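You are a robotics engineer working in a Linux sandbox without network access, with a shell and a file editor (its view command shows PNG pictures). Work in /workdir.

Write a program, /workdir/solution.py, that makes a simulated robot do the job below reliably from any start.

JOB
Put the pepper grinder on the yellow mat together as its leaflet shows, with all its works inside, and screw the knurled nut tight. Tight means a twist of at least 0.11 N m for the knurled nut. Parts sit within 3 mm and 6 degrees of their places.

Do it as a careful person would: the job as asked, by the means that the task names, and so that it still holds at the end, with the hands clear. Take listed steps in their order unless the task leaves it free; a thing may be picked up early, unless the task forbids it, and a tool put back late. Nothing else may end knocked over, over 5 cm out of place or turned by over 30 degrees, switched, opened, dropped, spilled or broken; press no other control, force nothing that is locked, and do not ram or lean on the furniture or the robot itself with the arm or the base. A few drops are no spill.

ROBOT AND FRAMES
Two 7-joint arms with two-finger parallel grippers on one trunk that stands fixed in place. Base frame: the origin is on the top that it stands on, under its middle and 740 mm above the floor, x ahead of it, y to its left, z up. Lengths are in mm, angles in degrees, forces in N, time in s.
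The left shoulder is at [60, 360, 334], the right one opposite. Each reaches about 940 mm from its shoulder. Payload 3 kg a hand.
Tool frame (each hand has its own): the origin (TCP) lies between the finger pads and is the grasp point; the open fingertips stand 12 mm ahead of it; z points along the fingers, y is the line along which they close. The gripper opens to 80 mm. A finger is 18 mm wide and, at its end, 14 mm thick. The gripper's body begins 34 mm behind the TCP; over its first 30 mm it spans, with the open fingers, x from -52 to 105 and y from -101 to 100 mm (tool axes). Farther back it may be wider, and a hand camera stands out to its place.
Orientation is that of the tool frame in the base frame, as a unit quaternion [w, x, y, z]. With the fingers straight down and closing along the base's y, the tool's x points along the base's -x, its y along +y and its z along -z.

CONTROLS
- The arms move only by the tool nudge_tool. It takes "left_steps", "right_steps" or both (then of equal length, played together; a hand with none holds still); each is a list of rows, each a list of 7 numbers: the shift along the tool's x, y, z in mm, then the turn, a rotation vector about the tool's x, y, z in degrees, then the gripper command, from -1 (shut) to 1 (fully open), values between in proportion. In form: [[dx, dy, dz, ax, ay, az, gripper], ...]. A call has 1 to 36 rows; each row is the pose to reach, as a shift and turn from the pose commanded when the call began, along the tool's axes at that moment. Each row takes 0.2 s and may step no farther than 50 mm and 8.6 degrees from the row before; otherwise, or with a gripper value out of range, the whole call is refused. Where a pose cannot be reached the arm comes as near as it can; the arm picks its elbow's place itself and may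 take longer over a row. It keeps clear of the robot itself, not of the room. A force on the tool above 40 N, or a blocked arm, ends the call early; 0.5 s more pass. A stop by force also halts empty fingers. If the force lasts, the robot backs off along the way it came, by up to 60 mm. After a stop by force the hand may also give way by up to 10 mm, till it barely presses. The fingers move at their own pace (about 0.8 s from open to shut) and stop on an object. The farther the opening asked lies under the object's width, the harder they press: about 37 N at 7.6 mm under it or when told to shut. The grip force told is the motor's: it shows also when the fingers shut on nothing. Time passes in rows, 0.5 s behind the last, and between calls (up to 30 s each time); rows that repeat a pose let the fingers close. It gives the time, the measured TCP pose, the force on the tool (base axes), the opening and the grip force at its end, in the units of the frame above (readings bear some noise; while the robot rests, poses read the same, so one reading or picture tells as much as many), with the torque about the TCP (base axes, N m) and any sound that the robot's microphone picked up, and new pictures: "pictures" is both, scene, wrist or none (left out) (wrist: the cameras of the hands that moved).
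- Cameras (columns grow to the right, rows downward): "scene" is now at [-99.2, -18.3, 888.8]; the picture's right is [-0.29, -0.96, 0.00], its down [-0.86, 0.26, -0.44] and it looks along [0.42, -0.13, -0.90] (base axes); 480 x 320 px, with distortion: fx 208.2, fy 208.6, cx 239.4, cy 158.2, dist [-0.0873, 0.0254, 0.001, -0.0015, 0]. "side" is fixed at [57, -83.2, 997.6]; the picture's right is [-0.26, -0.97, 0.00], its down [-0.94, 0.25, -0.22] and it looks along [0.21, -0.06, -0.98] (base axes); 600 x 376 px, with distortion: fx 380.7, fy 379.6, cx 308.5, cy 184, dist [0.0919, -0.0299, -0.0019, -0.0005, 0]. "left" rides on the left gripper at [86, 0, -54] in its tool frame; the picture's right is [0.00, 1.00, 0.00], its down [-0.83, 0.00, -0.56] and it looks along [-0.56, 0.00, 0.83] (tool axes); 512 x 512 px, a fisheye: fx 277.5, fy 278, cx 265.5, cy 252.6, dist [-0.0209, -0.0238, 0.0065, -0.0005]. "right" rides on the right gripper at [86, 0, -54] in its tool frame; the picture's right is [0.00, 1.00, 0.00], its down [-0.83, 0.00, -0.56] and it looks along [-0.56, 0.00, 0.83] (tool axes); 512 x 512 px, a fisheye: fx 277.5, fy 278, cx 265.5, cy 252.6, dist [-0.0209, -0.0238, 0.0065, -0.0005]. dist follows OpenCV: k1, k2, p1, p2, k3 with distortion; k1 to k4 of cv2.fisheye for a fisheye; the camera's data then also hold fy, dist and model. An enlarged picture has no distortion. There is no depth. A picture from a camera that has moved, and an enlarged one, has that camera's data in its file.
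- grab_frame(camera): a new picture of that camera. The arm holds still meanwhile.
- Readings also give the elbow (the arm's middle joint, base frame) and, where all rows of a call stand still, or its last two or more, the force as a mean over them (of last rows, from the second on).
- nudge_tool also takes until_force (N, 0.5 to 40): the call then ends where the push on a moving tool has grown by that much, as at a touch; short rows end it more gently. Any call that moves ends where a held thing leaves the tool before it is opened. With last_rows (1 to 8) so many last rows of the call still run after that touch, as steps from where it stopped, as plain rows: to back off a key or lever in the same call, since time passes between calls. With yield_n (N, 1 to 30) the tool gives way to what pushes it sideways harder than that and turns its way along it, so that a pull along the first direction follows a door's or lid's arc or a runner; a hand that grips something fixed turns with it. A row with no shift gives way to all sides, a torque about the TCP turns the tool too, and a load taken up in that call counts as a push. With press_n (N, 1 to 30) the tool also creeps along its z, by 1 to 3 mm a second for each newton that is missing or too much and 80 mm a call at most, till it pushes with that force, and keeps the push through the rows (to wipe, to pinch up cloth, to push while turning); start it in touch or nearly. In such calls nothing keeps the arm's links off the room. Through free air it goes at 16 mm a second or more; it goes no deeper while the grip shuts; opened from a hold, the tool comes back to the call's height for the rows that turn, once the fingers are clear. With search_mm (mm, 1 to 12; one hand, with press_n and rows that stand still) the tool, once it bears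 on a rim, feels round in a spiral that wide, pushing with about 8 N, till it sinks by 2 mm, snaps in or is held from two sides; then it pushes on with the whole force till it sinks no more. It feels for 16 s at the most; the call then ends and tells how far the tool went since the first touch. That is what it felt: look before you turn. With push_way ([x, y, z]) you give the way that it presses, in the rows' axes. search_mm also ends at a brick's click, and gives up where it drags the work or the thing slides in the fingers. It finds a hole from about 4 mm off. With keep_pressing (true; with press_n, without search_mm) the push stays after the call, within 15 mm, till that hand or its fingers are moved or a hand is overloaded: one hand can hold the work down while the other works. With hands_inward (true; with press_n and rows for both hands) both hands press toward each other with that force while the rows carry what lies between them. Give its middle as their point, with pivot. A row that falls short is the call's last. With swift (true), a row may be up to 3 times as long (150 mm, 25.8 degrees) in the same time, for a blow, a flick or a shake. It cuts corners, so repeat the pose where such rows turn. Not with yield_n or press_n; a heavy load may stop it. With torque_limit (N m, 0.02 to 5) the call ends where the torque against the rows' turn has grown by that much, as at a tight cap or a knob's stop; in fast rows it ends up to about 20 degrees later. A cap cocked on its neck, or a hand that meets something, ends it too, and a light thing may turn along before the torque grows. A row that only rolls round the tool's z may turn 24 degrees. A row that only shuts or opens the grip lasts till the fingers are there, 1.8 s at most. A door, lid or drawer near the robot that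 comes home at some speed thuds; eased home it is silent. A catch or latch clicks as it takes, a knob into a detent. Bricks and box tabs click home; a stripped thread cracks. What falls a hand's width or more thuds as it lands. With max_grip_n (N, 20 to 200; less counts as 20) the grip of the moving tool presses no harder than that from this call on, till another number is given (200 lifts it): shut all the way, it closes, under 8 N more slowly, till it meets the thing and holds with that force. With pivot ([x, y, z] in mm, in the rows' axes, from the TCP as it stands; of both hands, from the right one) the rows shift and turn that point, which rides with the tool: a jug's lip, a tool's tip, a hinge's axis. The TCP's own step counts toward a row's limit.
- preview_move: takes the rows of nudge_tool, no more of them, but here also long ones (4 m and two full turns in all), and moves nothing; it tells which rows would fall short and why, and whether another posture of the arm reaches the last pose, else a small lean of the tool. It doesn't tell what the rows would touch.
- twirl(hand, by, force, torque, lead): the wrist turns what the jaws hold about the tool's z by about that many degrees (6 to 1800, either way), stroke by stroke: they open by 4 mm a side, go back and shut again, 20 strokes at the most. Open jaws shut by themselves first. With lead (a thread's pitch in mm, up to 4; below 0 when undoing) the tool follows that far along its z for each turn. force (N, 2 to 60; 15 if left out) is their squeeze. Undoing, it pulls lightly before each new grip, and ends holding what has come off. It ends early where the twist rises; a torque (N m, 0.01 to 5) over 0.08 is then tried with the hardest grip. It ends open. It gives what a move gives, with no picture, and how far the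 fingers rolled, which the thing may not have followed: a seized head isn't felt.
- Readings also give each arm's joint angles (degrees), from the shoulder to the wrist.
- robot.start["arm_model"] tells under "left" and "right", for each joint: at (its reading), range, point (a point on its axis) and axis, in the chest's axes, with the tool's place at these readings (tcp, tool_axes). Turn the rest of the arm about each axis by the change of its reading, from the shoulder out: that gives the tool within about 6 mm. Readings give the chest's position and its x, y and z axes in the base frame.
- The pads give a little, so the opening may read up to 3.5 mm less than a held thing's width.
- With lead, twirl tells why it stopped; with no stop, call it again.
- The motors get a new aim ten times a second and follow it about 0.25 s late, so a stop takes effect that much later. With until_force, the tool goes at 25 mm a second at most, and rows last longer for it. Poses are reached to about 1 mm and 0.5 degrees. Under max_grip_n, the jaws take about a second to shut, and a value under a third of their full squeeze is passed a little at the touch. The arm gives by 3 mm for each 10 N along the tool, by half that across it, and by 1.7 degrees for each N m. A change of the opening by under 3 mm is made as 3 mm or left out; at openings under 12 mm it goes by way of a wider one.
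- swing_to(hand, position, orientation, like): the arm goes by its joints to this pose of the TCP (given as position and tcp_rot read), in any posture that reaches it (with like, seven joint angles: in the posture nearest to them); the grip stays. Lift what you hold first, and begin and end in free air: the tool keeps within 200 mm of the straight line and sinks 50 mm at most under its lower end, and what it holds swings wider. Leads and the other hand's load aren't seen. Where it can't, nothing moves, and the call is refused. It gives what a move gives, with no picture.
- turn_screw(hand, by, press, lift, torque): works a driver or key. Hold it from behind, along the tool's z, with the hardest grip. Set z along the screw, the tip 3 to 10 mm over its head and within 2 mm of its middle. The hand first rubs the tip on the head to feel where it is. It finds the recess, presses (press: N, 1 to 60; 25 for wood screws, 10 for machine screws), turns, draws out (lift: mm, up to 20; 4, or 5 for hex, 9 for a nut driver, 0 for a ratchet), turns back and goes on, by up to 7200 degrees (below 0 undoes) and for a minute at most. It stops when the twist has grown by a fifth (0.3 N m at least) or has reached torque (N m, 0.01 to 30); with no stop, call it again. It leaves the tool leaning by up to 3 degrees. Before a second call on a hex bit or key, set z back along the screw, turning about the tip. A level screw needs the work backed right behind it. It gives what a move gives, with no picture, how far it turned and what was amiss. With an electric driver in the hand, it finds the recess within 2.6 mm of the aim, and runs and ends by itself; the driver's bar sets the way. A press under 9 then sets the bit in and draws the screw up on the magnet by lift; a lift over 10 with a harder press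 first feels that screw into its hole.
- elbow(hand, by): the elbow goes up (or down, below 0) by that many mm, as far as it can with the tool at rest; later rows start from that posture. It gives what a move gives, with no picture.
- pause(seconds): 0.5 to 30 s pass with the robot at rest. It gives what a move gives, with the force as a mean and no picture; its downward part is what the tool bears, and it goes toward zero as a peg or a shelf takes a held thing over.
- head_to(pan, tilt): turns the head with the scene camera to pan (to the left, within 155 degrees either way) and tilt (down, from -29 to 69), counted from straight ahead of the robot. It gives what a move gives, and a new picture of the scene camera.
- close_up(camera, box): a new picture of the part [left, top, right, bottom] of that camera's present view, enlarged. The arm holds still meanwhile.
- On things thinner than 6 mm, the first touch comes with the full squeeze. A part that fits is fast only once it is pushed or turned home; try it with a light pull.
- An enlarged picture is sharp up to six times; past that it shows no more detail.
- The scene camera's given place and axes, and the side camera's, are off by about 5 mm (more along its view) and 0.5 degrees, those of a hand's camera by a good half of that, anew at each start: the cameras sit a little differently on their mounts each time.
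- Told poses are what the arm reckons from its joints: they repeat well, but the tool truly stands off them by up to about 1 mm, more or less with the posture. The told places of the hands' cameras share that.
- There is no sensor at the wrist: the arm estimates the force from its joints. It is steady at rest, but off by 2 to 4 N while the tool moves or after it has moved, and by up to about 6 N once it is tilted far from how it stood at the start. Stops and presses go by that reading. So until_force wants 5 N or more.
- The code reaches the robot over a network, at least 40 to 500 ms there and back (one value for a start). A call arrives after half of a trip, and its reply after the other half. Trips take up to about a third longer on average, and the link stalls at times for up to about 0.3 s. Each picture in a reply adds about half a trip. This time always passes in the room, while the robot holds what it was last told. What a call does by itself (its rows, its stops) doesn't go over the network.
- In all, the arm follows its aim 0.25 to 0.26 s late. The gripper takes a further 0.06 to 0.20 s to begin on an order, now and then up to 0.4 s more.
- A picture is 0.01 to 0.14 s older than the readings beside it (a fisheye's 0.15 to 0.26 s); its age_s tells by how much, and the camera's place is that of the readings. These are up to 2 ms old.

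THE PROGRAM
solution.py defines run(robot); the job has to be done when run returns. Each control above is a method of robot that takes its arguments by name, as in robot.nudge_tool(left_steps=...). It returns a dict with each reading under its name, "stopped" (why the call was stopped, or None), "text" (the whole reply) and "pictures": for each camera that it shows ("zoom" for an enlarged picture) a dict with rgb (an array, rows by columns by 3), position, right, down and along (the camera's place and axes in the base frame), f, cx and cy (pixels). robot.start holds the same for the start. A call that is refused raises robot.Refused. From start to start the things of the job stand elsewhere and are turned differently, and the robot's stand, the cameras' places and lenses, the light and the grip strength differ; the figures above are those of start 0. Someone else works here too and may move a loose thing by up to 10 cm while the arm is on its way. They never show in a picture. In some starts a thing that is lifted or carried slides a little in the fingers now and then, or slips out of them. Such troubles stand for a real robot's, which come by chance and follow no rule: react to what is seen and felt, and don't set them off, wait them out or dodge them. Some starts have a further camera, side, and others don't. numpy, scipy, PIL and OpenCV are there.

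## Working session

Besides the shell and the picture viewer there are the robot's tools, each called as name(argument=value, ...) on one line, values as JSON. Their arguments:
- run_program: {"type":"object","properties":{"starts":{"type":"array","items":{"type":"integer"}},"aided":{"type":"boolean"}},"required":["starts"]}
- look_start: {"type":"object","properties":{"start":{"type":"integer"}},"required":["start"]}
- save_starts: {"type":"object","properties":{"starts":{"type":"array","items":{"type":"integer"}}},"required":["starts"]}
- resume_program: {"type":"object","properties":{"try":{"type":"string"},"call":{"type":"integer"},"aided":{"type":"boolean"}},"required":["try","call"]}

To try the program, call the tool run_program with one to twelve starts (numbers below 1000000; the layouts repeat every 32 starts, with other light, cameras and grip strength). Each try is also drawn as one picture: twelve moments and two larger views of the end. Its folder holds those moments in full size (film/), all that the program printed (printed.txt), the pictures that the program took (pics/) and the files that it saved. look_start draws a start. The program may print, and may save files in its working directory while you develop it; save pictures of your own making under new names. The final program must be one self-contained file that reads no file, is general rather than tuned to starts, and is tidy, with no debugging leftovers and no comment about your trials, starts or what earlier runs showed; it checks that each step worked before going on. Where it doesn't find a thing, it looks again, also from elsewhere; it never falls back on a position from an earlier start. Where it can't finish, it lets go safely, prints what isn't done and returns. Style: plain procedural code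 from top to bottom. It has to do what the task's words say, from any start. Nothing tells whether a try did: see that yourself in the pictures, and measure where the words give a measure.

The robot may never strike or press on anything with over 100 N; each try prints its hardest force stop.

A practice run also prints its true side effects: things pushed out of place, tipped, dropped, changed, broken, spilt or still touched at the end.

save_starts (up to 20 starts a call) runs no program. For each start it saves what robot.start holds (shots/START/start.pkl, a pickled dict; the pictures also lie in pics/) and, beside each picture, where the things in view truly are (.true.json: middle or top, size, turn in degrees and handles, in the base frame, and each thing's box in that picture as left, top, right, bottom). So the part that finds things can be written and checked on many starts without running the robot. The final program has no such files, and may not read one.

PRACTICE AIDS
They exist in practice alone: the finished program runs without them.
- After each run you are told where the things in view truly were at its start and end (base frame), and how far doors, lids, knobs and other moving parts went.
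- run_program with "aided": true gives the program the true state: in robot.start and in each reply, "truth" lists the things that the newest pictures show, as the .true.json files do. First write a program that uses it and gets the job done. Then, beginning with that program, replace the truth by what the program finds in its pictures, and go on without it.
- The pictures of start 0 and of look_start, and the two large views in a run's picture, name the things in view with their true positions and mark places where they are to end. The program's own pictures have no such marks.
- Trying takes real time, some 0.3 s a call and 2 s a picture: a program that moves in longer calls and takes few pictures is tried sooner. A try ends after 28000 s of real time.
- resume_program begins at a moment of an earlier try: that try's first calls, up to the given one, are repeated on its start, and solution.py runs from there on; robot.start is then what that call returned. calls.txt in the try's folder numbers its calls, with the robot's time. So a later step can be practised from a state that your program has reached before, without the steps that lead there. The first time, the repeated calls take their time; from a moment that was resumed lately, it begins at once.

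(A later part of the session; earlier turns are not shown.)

```bash
cd /workdir && ls && wc -l src/* && cat src/00_head.py src/10_kin.py
```

```text
build.sh
dev.py
dims.py
e1.py
e2.py
e3.py
e4.py
e5.py
e6.py
e7.py
ed.py
geo14.pkl
kin.py
last.sh
lay.py
lib0.py
lib1.py
m.png
m1.png
mk.sh
mont.py
off.py
old
pics
prof.py
r1.py
runs
shots
showlog.py
solution.py
src
start0
summ.py
sv.py
t1.py
t10.py
t11.py
t12.py
t13.py
t2.py
t3.py
t4.py
t5.py
t6.py
t7.py
t8.py
t9.py
tk.py
vis.py
   61 src/00_head.py
  203 src/10_kin.py
  154 src/20_move.py
  191 src/30_fit.py
   83 src/40_find.py
  201 src/45_survey.py
  207 src/50_hand.py
  128 src/55_thread.py
  105 src/60_nut.py
   79 src/80_main.py
   65 src/85_dbg.txt
   24 src/86_stub.txt
   30 src/90_test.py
   24 src/91_creep.py
   18 src/92_head.txt
   40 src/92_res.py
   33 src/93_res.py
    5 src/94_head.txt
   10 src/95_x.txt
   49 src/96_data.txt
 1710 total
"""Puts the pepper grinder together: spindle, cone, ring, spring, body, guide bush, head, knurled nut.

Lengths are in mm and angles in degrees. A part's pose is [x, y, z of its foot, lean about x, lean about y, yaw].
"""
from types import SimpleNamespace

import cv2
import numpy as np
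from scipy.spatial.transform import Rotation as Rot

UP = np.array([0.0, 0.0, 1.0])

# Outlines and rims are (radius, height) pairs; "square" is half the side of a square hole and its height;
# "rests" are the tilts at which a part can come to rest (ring, spring and bush are the same either way up);
# "colour" is brightness, redness and blueness, as logarithms of their ratios to those of the yellow mat.
SHAPES = {
    "spindle": dict(profile=[(3.0, 126.0), (3.0, 133.0), (2.0, 134.0)], rims=[(2.0, 134.0)], rests=(0, 101), colour=(0.05, -0.13, 0.45)),
    "cone": dict(profile=[(12.9, 0), (12.9, 7.5), (8.3, 17)], rims=[(8.3, 17), (12.7, 0)], square=(3.49, 17),
                 rests=(0, 117, 180), colour=(-0.5, -0.15, 0.6)),
    "ring": dict(profile=[(17.8, 0), (19, 1.2), (19, 17.3), (17.8, 18.5)], rims=[(13.6, 18.5), (17.8, 18.5), (13.6, 0), (17.8, 0)],
                 rests=(0, 90), colour=(-0.05, -0.1, 0.6)),
    "spring": dict(profile=[(6.7, 0.5), (6.7, 19.2)], rims=[(5.2, 19.6), (5.2, 0)], rests=(0, 90), colour=(-0.5, 0.14, -0.3)),
    "body": dict(profile=[(26, 0), (27, 2), (27, 14), (25, 78), (25, 84.5), (24, 86)], rims=[(13.85, 86), (19.3, 0)],
                 rests=(0, 92, 180), colour=(-0.85, 0.15, 0.5)),
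    "bush": dict(profile=[(12.6, 0), (13.6, 1), (13.6, 10.4), (12.6, 11.4)], rims=[(4.82, 11.4), (4.82, 0)],
                 rests=(0, 90), colour=(-0.85, -0.2, 0.75)),
    "head": dict(profile=[(22, 0), (24, 3), (25.9, 12), (26, 19), (24.5, 25), (22.6, 30), (17, 34.3), (12, 36.2)],
                 rims=[(14, 0), (22, 0)], square=(3.49, 36.2), rests=(0, 95, 124, 141, 159, 180), colour=(-0.8, 0.17, 0.5)),
    "nut": dict(profile=[(8.3, 0), (10.5, 3), (10.5, 13), (7.7, 15.8), (3, 17.2)], rims=[(10.3, 13.5), (8.1, 0), (2.7, 0)],
                rests=(0, 90, 180), colour=(0.05, -0.2, 0.75)),
}
FOOT_RADIUS, FOOT_HEIGHT, SHAFT_HALF, SHOULDER, TIP = 26.85, 5.0, 3.21, 124.5, 134.0
CORNERS = np.array([[1, 1], [-1, 1], [-1, -1], [1, -1]])

# Width at the grip, height of the fingertips over the part's foot, and height of its foot in the grinder.
WIDTH = dict(spindle=7, cone=26, ring=38, spring=13.5, body=51, bush=27, head=52, nut=20.5)
FINGERTIPS = dict(spindle=96, cone=2, ring=3, spring=3, body=73, bush=2.5, head=7, nut=3)
SEAT = dict(cone=5.7, ring=5.5, spring=22.5, body=5.8, bush=86.4, head=91.7, nut=127.8)
LOWEST = dict(bush=89.5)
MAT, JAW_ROOM, GRIP, FREE_AIR, HOVER, LEAD = 0.3, 18, 30, 200, 52, 5
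STANDING, UPSIDE_DOWN, LEANS = 20, 150, (0, -12, 12, -25, 24, -38, -48)
PITCH, STROKE, TIGHT, STIFFNESS = 1.0, 280, 0.14, 2.4
PROBES = [(0, 0, 0), (0, 0, 0), (1.2, 0, 3), (-1.2, 0, -3), (0, 1.2, 6), (0, -1.2, -6)]

# The hand without its fingers, as boxes in the tool frame: palm, side box, camera, its bracket, wrist, knob, cable.
HAND_BOXES = [[(-19, -102, -55), (19, 102, -34)], [(-24, -102, -100), (24, 102, -50)], [(-52, -16, -82), (-24, 16, -34)],
              [(68, -16, -74), (105, 16, -34)], [(24, -8, -95), (70, 8, -62)], [(-42, -42, -215), (42, 42, -95)],
              [(0, -88, -140), (75, 0, -95)], [(-8, 40, -115), (8, 105, -90)]]
CAMERA_PLACE = np.array([86.3, 0, -54.7])
MOUNT_DOUBT = np.array([3, 3, 3, 0.4, 0.4, 0.4])
CAMERA_AXES = np.array([[0, 1, 0], [-0.8267, 0, -0.5627], [-0.5627, 0, 0.8267]])


class GiveUp(Exception):
    """The job can't be finished."""


class Retry(Exception):
    """A step went wrong; it is begun anew after another look round."""


# ---------------------------------------------------------------- kinematics

def unit(vector):
    return vector / np.linalg.norm(vector)


def heading(vector):
    return np.degrees(np.arctan2(vector[1], vector[0]))


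def spin(yaw):
    return Rot.from_euler("z", yaw, degrees=True).as_matrix()


def tool_axes(yaw, lean=0):
    """Fingers down with the camera behind them, seen along yaw; a lean tips the fingers ahead and the camera down."""
    return spin(yaw) @ Rot.from_euler("y", -lean, degrees=True).as_matrix() @ np.diag([-1.0, 1.0, -1.0])


def turn_of(angles):
    """Rotation of a part from its two leans and its yaw."""
    return Rot.from_rotvec([angles[0], angles[1], 0], degrees=True).as_matrix() @ spin(angles[2])


def pose_of(position, rot):
    """A part's pose from the place of its foot and its rotation."""
    lean = unit(np.cross(UP, rot[:, 2]) + [1e-9, 0, 0]) * np.degrees(np.arccos(np.clip(rot[2, 2], -1, 1)))
    return np.array([*position, lean[0], lean[1], heading((turn_of([lean[0], lean[1], 0]).T @ rot)[:, 0])])


def tilt_of(pose):
    return np.hypot(pose[3], pose[4])


def chain(arm, q):
    """Joint points, joint axes, TCP and tool axes (base frame) for each row of joint angles."""
    rot, shift = np.tile(arm.chest_axes, (len(q), 1, 1)), np.tile(arm.chest, (len(q), 1))
    points, axes = [], []
    for i in range(7):
        point, axis = arm.model["point"][i], arm.model["axis"][i]
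        points.append(rot @ point + shift)
        axes.append(rot @ axis)
        turn = Rot.from_rotvec(np.outer(q[:, i] - arm.model["at"][i], axis), degrees=True).as_matrix()
        shift = shift + np.einsum("nij,nj->ni", rot, point - turn @ point)
        rot = rot @ turn
    return np.stack(points, 1), np.stack(axes, 1), rot @ arm.model["tcp"] + shift, rot @ arm.model["tool_axes"].T


def joint_limits(arm):
    """The joints' ranges, but with the wrist never bent backward: from there the arm may find no way out."""
    low, high = arm.model["range"].T
    return np.where(np.arange(7) == 5, 1.0, low), high


def strain(arm, q):
    """How awkward postures are (twisted links, joints near their ends), and the gradient of that."""
    low, high = joint_limits(arm)
    twist = np.array([0, 0, 1 / 60, 0, 1 / 70, 0, 0]) ** 2
    room = np.array([20, 20, 20, 14, 20, 14, 25])
    under, over = np.maximum(0, low + room - q) / 10, np.maximum(0, q - high + room) / 10
    return (twist * q ** 2 + under ** 2 + over ** 2).sum(1), 2 * twist * q + (over - under) / 5


def solve_joints(arm, q, position, rot, rounds, ease=60):
    """Brings each row of joint angles to its pose, easing its strain on the way; tells which rows got there."""
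    low, high = joint_limits(arm)
    for k in range(rounds):
        points, axes, tcp, tool = chain(arm, q)
        miss = np.hstack([(position - tcp) / 300, Rot.from_matrix(rot @ tool.transpose(0, 2, 1)).as_rotvec()])
        jac = np.concatenate([np.cross(axes, tcp[:, None] - points) / 300, axes], 2).transpose(0, 2, 1)
        drift = np.radians(np.clip(-ease * strain(arm, q)[1], -6, 6)) * (k < rounds - 8)
        want = miss - np.einsum("nij,nj->ni", jac, drift)
        gram = jac @ jac.transpose(0, 2, 1) + 1e-3 * np.eye(6)
        step = np.degrees(drift + np.einsum("nji,nj->ni", jac, np.linalg.solve(gram, want[..., None])[..., 0]))
        q = np.clip(q + step / np.maximum(1, np.abs(step).max(1, keepdims=True) / 20), low + 2, high - 2)
    return q, np.abs(miss).max(1) < 0.004


def follow(arm, paths, rots):
    """Postures along tool paths (n, points, 3) with their orientations (n, points, 3, 3).

    Returns, for every way found, the path's index, its postures and their worst strain.
    """
    facing = heading((paths[:, -1] - arm.shoulder).T) * arm.model["axis"][0][2]
    seeds = [(swing, wrist, roll) for swing, wrist in ((0, 0), (15, 100), (-15, -100)) for roll in (-130, 40)]
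    index = np.repeat(np.arange(len(paths)), len(seeds))
    q = np.array([[ahead - swing, 20, swing, 135, wrist, 20, roll] for ahead in facing for swing, wrist, roll in seeds], float)
    q, reached = solve_joints(arm, q, paths[index, -1], rots[index, -1], 45)
    index, track = index[reached], q[reached][:, None]
    for k in range(paths.shape[1] - 2, -1, -1):
        if len(index) == 0:
            break
        q, reached = solve_joints(arm, track[:, 0], paths[index, k], rots[index, k], 12, 20)
        reached &= np.abs(q - track[:, 0]).max(1) < 35
        index, track = index[reached], np.concatenate([q[:, None], track], 1)[reached]
    return index, track, strain(arm, track.reshape(-1, 7))[0].reshape(track.shape[:2]).max(1, initial=0)


# ---------------------------------------------------------------- keeping clear of the room

def size_of(name):
    """Largest radius and height of a part."""
    profile = np.array(SHAPES[name]["profile"])
    return (FOOT_RADIUS if name == "spindle" else profile[:, 0].max()), profile[-1, 1]


def circle(radius, height, count):
    angle = np.arange(count) * 2 * np.pi / count
    return np.column_stack([radius * np.cos(angle), radius * np.sin(angle), np.full(count, height)])


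def column(radius, low, high):
    """Points on an upright cylinder."""
    heights = np.linspace(low, high, int((high - low) / 12) + 2)
    return np.vstack([circle(radius, height, max(6, int(radius * 0.7))) for height in heights])


def surface(name, pose):
    """Points on a part."""
    if name == "spindle":
        points = np.vstack([column(FOOT_RADIUS, 0, FOOT_HEIGHT), column(4.5, 0, SHOULDER), column(3, SHOULDER, TIP)])
    else:
        points = column(size_of(name)[0], 0, size_of(name)[1])
    return points @ turn_of(pose[3:]).T + pose[:3]


def obstacles(job, without=()):
    """Points on the things that stand about, save the parts named."""
    parts = [surface(name, pose) for name, pose in job.places.items() if name not in without]
    return np.vstack(parts + [[[0, 0, -999]]])


def hand_boxes(opening):
    fingers = [[(-9, opening / 2, -7), (9, opening / 2 + 15, 12)], [(-12, opening / 2 + 4, -36), (12, opening / 2 + 29, -7)]]
    mirrored = [[(a[0], -b[1], a[2]), (b[0], -a[1], b[2])] for a, b in fingers]
    return np.array(fingers + mirrored + HAND_BOXES, float)


def box_corners(boxes):
    return boxes[:, [[a, b, c] for a in (0, 1) for b in (0, 1) for c in (0, 1)], np.arange(3)]


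def gap_to_points(path, rots, boxes, points):
    """Least distance of boxes in the tool frame from some points, while the tool goes along a path."""
    local = ((points - np.reshape(path, (-1, 1, 3))) @ rots).reshape(-1, 3)
    local = local[((local > boxes[:, 0].min(0) - 25) & (local < boxes[:, 1].max(0) + 25)).all(1)]
    beyond = np.maximum(boxes[:, 0, None] - local, local - boxes[:, 1, None])
    return (np.linalg.norm(np.maximum(beyond, 0), axis=2) + np.minimum(beyond.max(2), 0)).min(initial=25)


def gap_to_leaflet(job, points):
    """Distance of points from the leaflet, a sheet that leans back from its foot behind the mat."""
    ahead = (job.leaflet_x + 0.5 * points[..., 2] - points[..., 0]) * 0.89
    return np.maximum(ahead, points[..., 2] - 270)


def hand_gap(job, way, boxes, points):
    """Least gap that a hand and its load keep from the things about, the leaflet and (counted more lightly) the table."""
    corners = np.einsum("kij,bcj->kbci", way.rots, box_corners(boxes)) + way.path[:, None, None]
    gap = min(gap_to_leaflet(job, corners).min(), 2.5 * corners[:, 4:4 + len(HAND_BOXES), :, 2].min())
    return min(gap, gap_to_points(way.path, way.rots, boxes, points)) if gap > 0 else gap


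def forearm_gap(job, arm, postures, points):
    joints = chain(arm, postures)[0]
    wrist = np.stack([joints[:, 6], joints[:, 5], (2 * joints[:, 5] + joints[:, 3]) / 3], 1).reshape(-1, 3)
    return min(gap_to_leaflet(job, wrist).min(), wrist[:, 2].min() - 10, np.linalg.norm(wrist[:, None] - points, axis=2).min()) - 65


def way_down(arm, stops, rot, top, cost=0.0):
    """A way of the tool from free air, at the height top, through some stops; its first stop has the index LEAD.

    Where the wrist is too near the arm's own base to come straight down, it comes in on an arc about the shoulder.
    """
    first, shares = stops[0] - arm.shoulder, np.linspace(1, 0, LEAD, endpoint=False)
    if np.hypot(*(first - 207 * rot[:, 2])[:2]) > 320:
        lead, turns = stops[0] + np.outer(shares, max(0, top - stops[0][2]) * UP), np.tile(np.eye(3), (LEAD, 1, 1))
    else:
        low, high = np.arcsin(np.clip([first[2], top + 20 - arm.shoulder[2]] / np.linalg.norm(first), -1, 1))
        turns = Rot.from_rotvec(np.outer(shares * max(0, high - low), unit(np.cross(first, UP)))).as_matrix()
        lead = arm.shoulder + turns @ first
    return SimpleNamespace(path=np.vstack([lead, stops]), rots=np.concatenate([turns @ rot, [rot] * len(stops)]), cost=cost)


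def rank(job, arm, ways, boxes, points):
    """The ways that the arm can go without touching anything, the best first."""
    robot = [column(85, 0, 80) + arm.shoulder * [1, 1, 0], column(66, 90, 300) + arm.shoulder * [1, 1, 0], column(45, 0, 300)]
    for way in ways:
        way.gap = hand_gap(job, way, boxes, np.vstack([points, *robot]))
    ways = [way for way in ways if way.gap > 3]
    if not ways:
        return []
    index, tracks, strains = follow(arm, np.array([way.path for way in ways]), np.array([way.rots for way in ways]))
    ranked = []
    for k in np.unique(index):
        way, easiest = ways[k], np.where(index == k, strains, np.inf).argmin()
        way.posture, way.gap = tracks[easiest, 0], min(way.gap, forearm_gap(job, arm, tracks[easiest], points))
        way.cost += strains[easiest] + (max(0, 22 - way.gap) / 7) ** 2
        if way.gap > 3:
            ranked.append(way)
    return sorted(ranked, key=lambda way: way.cost)
```

```bash
cd /workdir && cat src/20_move.py src/30_fit.py
```

```text
# ---------------------------------------------------------------- moving the arms

def take_readings(job, reply):
    for arm in job.arms.values():
        if arm.name + "_position" in reply:
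            arm.position = np.array(reply[arm.name + "_position"], float)
            arm.measured_rot = Rot.from_quat(np.roll(reply[arm.name + "_tcp_rot"], -1)).as_matrix()
            arm.joints = np.array(reply[arm.name + "_joint angles"], float)
            arm.force = np.array(reply[arm.name + "_ft_force"], float)
            arm.torque = np.array(reply[arm.name + "_wrist_torque"], float)
            arm.opening = reply[arm.name + "_opening"]
    return reply


def make_job(robot):
    """The state that the steps share. An arm's aim and rot are its commanded pose."""
    start = robot.start
    job = SimpleNamespace(robot=robot, arms={}, places={}, done=["spindle"], mat=None, leaflet_x=np.inf, looks=0, spindle_yaw=0.0)
    for name in ("right", "left"):
        model = {key: np.array(value, float) for key, value in start["arm_model"][name].items()}
        chest, chest_axes = np.array(start["chest position"], float), np.array(start["chest axes"], float).T
        job.arms[name] = SimpleNamespace(name=name, model=model, chest=chest, chest_axes=chest_axes, jaws=80.0, load=None,
                                         shoulder=chest + chest_axes @ model["point"][0], lens=start["pictures"][name],
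                                         mount=np.zeros(6), mount_doubt=MOUNT_DOUBT, way=None)
    take_readings(job, start)
    for arm in job.arms.values():
        arm.aim, arm.rot = arm.position, arm.measured_rot
    return job


def row_to(arm, position, rot):
    turn = Rot.from_matrix(arm.rot.T @ rot).as_rotvec(degrees=True)
    return [*map(float, (position - arm.aim) @ arm.rot), *map(float, turn), float(arm.jaws / 40 - 1)]


def mind_load(arm, reply):
    if arm.load is not None and (arm.opening < arm.load.width - 4 or "left the tool" in str(reply["stopped"])):
        name, arm.load = arm.load.name, None
        raise Retry(f"the {name} slipped out of the fingers")


def play(job, arm, rows, position, rot, **options):
    """Plays rows that end at this pose. Tells whether the tool got there, give or take the arm's yield."""
    begin = arm.aim
    reply = take_readings(job, job.robot.nudge_tool(**{arm.name + "_steps": rows}, **options))
    near = np.linalg.norm(arm.position - position) < 5 + 0.4 * np.linalg.norm(arm.force)
    arrived = near and not reply["stopped"] and Rot.from_matrix(rot.T @ arm.measured_rot).magnitude() < 0.05
    if arrived:
        arm.aim, arm.rot = position, rot
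    else:
        line = position - begin
        arm.aim = begin + line * np.dot(arm.position - begin, line) / max(np.dot(line, line), 1e-6)
        if np.linalg.norm(arm.aim - arm.position) > 3 or Rot.from_matrix(arm.rot.T @ arm.measured_rot).magnitude() > 0.015:
            arm.aim, arm.rot = arm.position, arm.measured_rot
    mind_load(arm, reply)
    return arrived


def travel(job, arm, path, rots, step=30, **options):
    """Moves the tool through some poses along straight lines. Tells whether it got there."""
    rows = [np.array(row_to(arm, arm.aim, arm.rot))]
    for position, rot in zip(path, rots):
        row = np.array(row_to(arm, position, rot))
        count = max(np.linalg.norm((row - rows[-1])[:3]) / step, np.linalg.norm((row - rows[-1])[3:6]) / 7)
        rows += list(np.linspace(rows[-1], row, 1 + int(np.clip(np.ceil(count), 1, 36 // len(path))))[1:])
    return play(job, arm, np.array(rows[1:]).tolist(), np.array(path[-1], float), rots[-1], **options)


def slide(job, arm, position, rot=None, **options):
    return travel(job, arm, [np.array(position, float)], [arm.rot if rot is None else rot], **options)


def wind(job, arm, centre, by, sink=0.0, step=8):
    """Turns the hand clockwise about the upright line through centre, and sinks it on the way."""
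    rows = []
    for share in np.linspace(0, 1, int(np.ceil(abs(by) / step)) + 1)[1:]:
        position = centre + spin(-by * share) @ (arm.aim - centre) - sink * share * UP
        rows.append(row_to(arm, position, arm.rot))
        rows[-1][3:6] = map(float, -by * share * arm.rot[2])
    return play(job, arm, rows, position, spin(-by) @ arm.rot)


def set_jaws(job, arm, opening, **options):
    arm.jaws = float(np.clip(opening, 0, 80))
    play(job, arm, [row_to(arm, arm.aim, arm.rot)] * 2, arm.aim, arm.rot, **options)


def in_reach(job, arm, way):
    """Asks the robot whether the tool can follow a way from where it stands."""
    rows = [row_to(arm, position, rot) for position, rot in zip(way.path[1:], way.rots[1:])]
    return "fall short" not in job.robot.preview_move(**{arm.name + "_steps": rows})["text"]


def swing_once(job, arm, position, rot, posture):
    orientation = np.roll(Rot.from_matrix(rot).as_quat(), 1)
    try:
        reply = job.robot.swing_to(hand=arm.name, position=[*map(float, position)], orientation=[*map(float, orientation)],
                                   like=[*map(float, posture)])
    except job.robot.Refused:
        return False
    take_readings(job, reply)
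    arrived = np.linalg.norm(arm.position - position) < 5 and Rot.from_matrix(rot.T @ arm.measured_rot).magnitude() < 0.04
    arm.aim, arm.rot = (np.array(position, float), rot) if arrived else (arm.position, arm.measured_rot)
    mind_load(arm, reply)
    return arrived


def swing(job, arm, position, rot, posture):
    """Goes by the joints to a pose in free air, in stages if the robot finds no way in one. Tells whether it got there."""
    for _ in range(5):
        if swing_once(job, arm, position, rot, posture):
            return True
        stages = arm.joints + np.outer([0.5, 0.25, 0.12], posture - arm.joints)
        _, _, places, rots = chain(arm, stages)
        free = (places[:, 2] > min(arm.position[2], position[2]) - 15) & (gap_to_leaflet(job, places) > 60)
        worth = np.abs(stages - arm.joints).max(1) > 10
        if not any(swing_once(job, arm, places[k], rots[k], stages[k]) for k in np.flatnonzero(free & worth)):
            break
    return False


def enter(job, arm, ways):
    """Goes to the first stop of the best way that the robot itself finds in reach. Tells whether there was one."""
    for way in ways[:12]:
        leave(job, arm)
        if swing(job, arm, way.path[0], way.rots[0], way.posture) and in_reach(job, arm, way):
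            arm.way = way
            if travel(job, arm, way.path[1:LEAD + 1], way.rots[1:LEAD + 1], until_force=12):
                return True
            if np.linalg.norm(arm.force) > 9:
                raise Retry("the hand met something on its way down")
    leave(job, arm)
    return False


def leave(job, arm):
    """Goes straight up to the first stop of the way that the arm is on, and from there back into free air."""
    way = arm.way
    if way is not None:
        if arm.aim[2] < way.path[LEAD, 2] - 1:
            slide(job, arm, [*arm.aim[:2], way.path[LEAD, 2]], step=15)
        here = np.abs(way.path[:LEAD + 1, 2] - arm.aim[2])[::-1].argmin()
        back = slice(max(LEAD - here - 1, 0), None, -1)
        travel(job, arm, way.path[back], way.rots[back] @ way.rots[LEAD - here].T @ arm.rot)
        arm.way = None


def go_to(job, arm, poses):
    """Goes to the easiest of these poses in free air. Tells whether one was in reach."""
    leave(job, arm)
    index, tracks, strains = follow(arm, np.array([[place] for place, _ in poses], float), np.array([[rot] for _, rot in poses]))
    return any(swing(job, arm, *poses[index[k]], tracks[k, 0]) for k in np.argsort(strains)[:6])


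# ---------------------------------------------------------------- fitting a part to pictures

def mounted(view, mount):
    """Place and axes of a hand camera, corrected by how it sits on its mount."""
    if not mount.any():
        return view.position, view.axes
    return view.position + mount[:3] @ view.axes, Rot.from_rotvec(mount[3:], degrees=True).as_matrix() @ view.axes


def project(view, mount, points):
    position, axes = mounted(view, mount)
    seen = (points - position) @ axes.T
    return seen[..., :2] / seen[..., 2:] * view.f + view.centre


def segment(start, end, count):
    share = (np.arange(count)[:, None] + 1) / (count + 1)
    return start + share * (np.array(end) - start), np.tile(np.array(end) - start, (count, 1))


def silhouette(profile, to_pixels):
    """Points and directions along the outline of a round part, leaving out hollow flanks."""
    cloud = np.vstack([circle(radius, height, 72) for radius, height in profile])
    pixels = to_pixels(cloud)
    order = cv2.convexHull(pixels.astype(np.float32), returnPoints=False)[:, 0]
    order = np.append(order, order[0])
    length = np.append(0, np.cumsum(np.linalg.norm(np.diff(pixels[order], axis=0), axis=1)))
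    at = np.linspace(0, length[-1], 90, endpoint=False)
    k = np.searchsorted(length, at, side="right") - 1
    along = cloud[order[k + 1]] - cloud[order[k]]
    points = cloud[order[k]] + along * ((at - length[k]) / (length[k + 1] - length[k]))[:, None]
    solid = np.abs(along[:, 2]) < 25
    return points[solid], along[solid], pixels[order]


def shaft_edges(eye, to_pixels, keyed):
    """Pieces of edge on the spindle below its tip: the foot, and the shaft as a square bar or, of unknown yaw, as a round one."""
    pieces = [silhouette([(FOOT_RADIUS, 0.3), (FOOT_RADIUS, FOOT_HEIGHT)], to_pixels)[:2]]
    for k in range(4 if keyed else 0):
        corner, neighbour = CORNERS[k] * SHAFT_HALF, CORNERS[k - 1] * SHAFT_HALF
        pieces.append(segment([*corner, SHOULDER], [*neighbour, SHOULDER], 10))
        if (CORNERS[k] * eye[:2] > SHAFT_HALF).any():
            pieces.append(segment([*corner, SHOULDER], [*corner, SHOULDER - 24], 16))
    for side in () if keyed else (-3.8, 3.8):
        flank = side * unit(np.cross(UP, eye))
        pieces.append(segment(flank + SHOULDER * UP, flank + 40 * UP, 24))
    return pieces


def edges(name, pose, view, mount, keyed=True):
    """Points (in the part's frame) on the edges that a view shows of a part, and their normals in the picture.

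    Unless keyed, the edges that depend on the part's yaw are left out.
    """
    shape, rot = SHAPES[name], turn_of(pose[3:])
    to_pixels = lambda points: project(view, mount, points @ rot.T + pose[:3])
    eye = (mounted(view, mount)[0] - pose[:3]) @ rot
    faces_eye = lambda height: unit(eye - height * UP)[2] * (1 if height else -1) > 0.15
    points, along, hull = silhouette(shape["profile"], to_pixels)
    pieces = [(points, along)]
    for rim in (circle(radius, height, 40) for radius, height in shape["rims"] if faces_eye(height)):
        pieces.append((rim, np.cross(UP, rim)))
    if keyed and "square" in shape and tilt_of(pose) < 60:
        half, height = shape["square"]
        pieces += [segment([*CORNERS[k] * half, height], [*CORNERS[k - 1] * half, height], 10) for k in range(4)]
    if name == "spindle":
        pieces = pieces if keyed else [(points[::5], along[::5])]
        for points, along in shaft_edges(eye, to_pixels, keyed and tilt_of(pose) < 60):
            free = [cv2.pointPolygonTest(hull.astype(np.float32), tuple(p), True) < -2 for p in to_pixels(points)]
            pieces.append((points[free], along[free]))
    points, along = (np.vstack(column) for column in zip(*pieces))
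    pixels = to_pixels(points)
    step = to_pixels(points + along * 0.01) - pixels
    normals = step[:, ::-1] * [1, -1] / np.linalg.norm(step, axis=1, keepdims=True)
    inside = ((pixels > 6) & (pixels < np.array(view.rgb.shape[1::-1]) - 7)).all(1)
    return points[inside], normals[inside]


def make_view(picture):
    rgb = picture["rgb"].astype(np.float32)
    smooth = cv2.GaussianBlur(np.sqrt(rgb + 12), (0, 0), 1.1)
    slopes = [cv2.Sobel(smooth, cv2.CV_32F, *order, ksize=3) / 8 for order in ((1, 0), (0, 1))]
    grain = np.median(np.sqrt((slopes[0] ** 2 + slopes[1] ** 2).sum(2)))
    return SimpleNamespace(rgb=rgb, slopes=[slope / grain for slope in slopes], f=picture["f"],
                           position=np.array(picture["position"]), centre=np.array([picture["cx"], picture["cy"]]),
                           axes=np.array([picture["right"], picture["down"], picture["along"]]))


def contrast(view, pixels, normals):
    """Slope of the colours across and along edges at these pixels, in units of the picture's grain."""
    u, v = (np.ascontiguousarray(pixels[..., k], np.float32) for k in (0, 1))
    du, dv = (cv2.remap(slope, u, v, cv2.INTER_LINEAR) for slope in view.slopes)
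    nu, nv = normals[:, None, None, 0], normals[:, None, None, 1]
    return np.linalg.norm(du * nu + dv * nv, axis=2), np.linalg.norm(du * nv - dv * nu, axis=2)


def find_edges(view, pixels, normals, reach):
    """How far along each normal the clearest near edge lies, and how sure that is (0 to 1)."""
    offsets = np.arange(-reach - 1, reach + 1.01, 0.5)
    across, along = contrast(view, pixels[:, None] + offsets[:, None] * normals[:, None], normals)
    middle = across[:, 1:-1]
    sure = np.clip((middle - 1.5 * along[:, 1:-1] - 1) / 4, 0, None)
    merit = ((middle > across[:, :-2]) & (middle >= across[:, 2:])) * np.sqrt(np.minimum(sure, 4))
    best = (merit * np.exp(-(offsets[1:-1] / reach) ** 2 * 1.5)).argmax(1)
    rows = np.arange(len(pixels))
    before, peak, after = (across[rows, best + k] for k in range(3))
    between = np.clip((after - before) / (2 * (2 * peak - before - after) + 1e-6), -1, 1)
    return offsets[best + 1] + between / 2, np.minimum(merit[rows, best], 1) ** 2


def best_shift(view, pixels, normals, reach):
    """The shift of a whole outline, in pixels, that lays it best on the picture's edges."""
    steps = np.arange(-reach, reach + 1, 2.0)
    shifts = np.stack(np.meshgrid(steps, steps), -1).reshape(-1, 2)
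    across, along = contrast(view, pixels[:, None] + shifts, normals)
    score = np.clip((across - 1.5 * along - 1) / 6, 0, 1).mean(0).reshape(len(steps), -1)
    return shifts[cv2.GaussianBlur(score.astype(np.float32), (0, 0), 1.0).argmax()]


def fit(name, views, pose, doubt, mount, mount_doubt=0.0, keyed=True, slack=0.1):
    """Fits a part's pose (x, y, z of its foot, two leans, yaw) to the edges in some views.

    The doubts are standard deviations of the guesses. Returns the pose, the mount, the share of the part's edges
    that was found in each view, and the pose's remaining doubt.
    """
    guess, rot = np.concatenate([pose[:3], np.zeros(3), mount, np.zeros(2 * len(views))]), turn_of(pose[3:])
    scales = [view.f / ((pose[:3] + [0, 0, SHAPES[name]["profile"][-1][1]] - view.position) @ view.axes[2]) for view in views]
    spread = np.concatenate([doubt, np.ones(6) * mount_doubt, np.repeat(scales, 2) * slack]) + 1e-6
    state = guess.copy()

    def pixels_of(state, k, points):
        return project(views[k], state[6:12], points @ (turn_of(state[3:6]) @ rot).T + state[:3]) + state[12 + 2 * k:14 + 2 * k]

    for round_, reach in enumerate((10, 10, 7, 5, 4, 3, 3, 3)):
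        normal_matrix, pull, found = np.diag(spread ** -2.0), (guess - state) / spread ** 2, []
        for k, view in enumerate(views):
            points, normals = edges(name, pose_of(state[:3], turn_of(state[3:6]) @ rot), view, state[6:12], keyed)
            if len(points) < 10:
                found.append(0.0)
                continue
            pixels = pixels_of(state, k, points)
            shift = np.zeros(2)
            if round_ == 0:
                shift = best_shift(view, pixels, normals, min(80, int(2.5 * scales[k] * np.hypot(spread[:2].max(), spread[6]))))
            miss, sure = find_edges(view, pixels + shift, normals, reach)
            weight = sure / (1 + (miss / (0.35 * reach)) ** 2) / (2.0 * (1 + reach / 3)) ** 2
            slope = np.zeros((len(points), len(state)))
            for i in [*range(12), 12 + 2 * k, 13 + 2 * k]:
                slope[:, i] = ((pixels_of(state + 0.01 * np.eye(len(state))[i], k, points) - pixels) * normals).sum(1) / 0.01
            normal_matrix += slope.T @ (slope * weight[:, None])
            pull += slope.T @ (weight * (miss + normals @ shift))
            found.append(float(np.mean(sure * (np.abs(miss) < 2))))
        state = state + np.linalg.solve(normal_matrix, pull)
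    return SimpleNamespace(pose=pose_of(state[:3], turn_of(state[3:6]) @ rot), mount=state[6:12], found=np.array(found),
                           shifts=state[12:].reshape(-1, 2))


def best_fit(name, views, poses, *doubts, **options):
    """The best of the fits from several guesses, of which the first is the likeliest."""
    fits = [fit(name, views, pose, *doubts, **options) for pose in poses]
    return max(fits, key=lambda seen: seen.found.mean() + 0.04 * (seen is fits[0]))


def fit_any_yaw(name, views, pose, *doubts, **options):
    """Fits a part whose square hole or shaft may be turned any way."""
    keyed = (name == "spindle" or "square" in SHAPES[name]) and tilt_of(pose) < STANDING
    return best_fit(name, views, [pose + [0, 0, 0, 0, 0, turn] for turn in range(0, 90 if keyed else 1, 15)], *doubts, **options)


def camera_of(arm):
    """Where a hand's camera is told to be."""
    return SimpleNamespace(position=arm.position + arm.rot @ CAMERA_PLACE, axes=CAMERA_AXES @ arm.rot.T)


def fisheye_pixels(lens, position, axes, points):
    seen = (points - position) @ axes.T
    off = np.maximum(np.hypot(seen[..., 0], seen[..., 1]), 1e-9)
    angle = np.arctan2(off, seen[..., 2])
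    bent = angle * (1 + sum(k * angle ** (2 * i + 2) for i, k in enumerate(lens["dist"])))
    return seen[..., :2] * (bent / off)[..., None] * [lens["f"], lens["fy"]] + [lens["cx"], lens["cy"]]


def close_look(job, arm, points):
    """An enlarged picture that shows these points."""
    pixels = fisheye_pixels(arm.lens, *mounted(camera_of(arm), arm.mount), points)
    half = np.clip(np.ptp(pixels, axis=0).max() / 2 + 12, 43, 200)
    middle = np.clip((pixels.min(0) + pixels.max(0)) / 2, half, 511 - half)
    box = [int(round(edge)) for edge in (*(middle - half), *(middle + half))]
    return make_view(job.robot.close_up(camera=arm.name, box=box)["pictures"]["zoom"])
```

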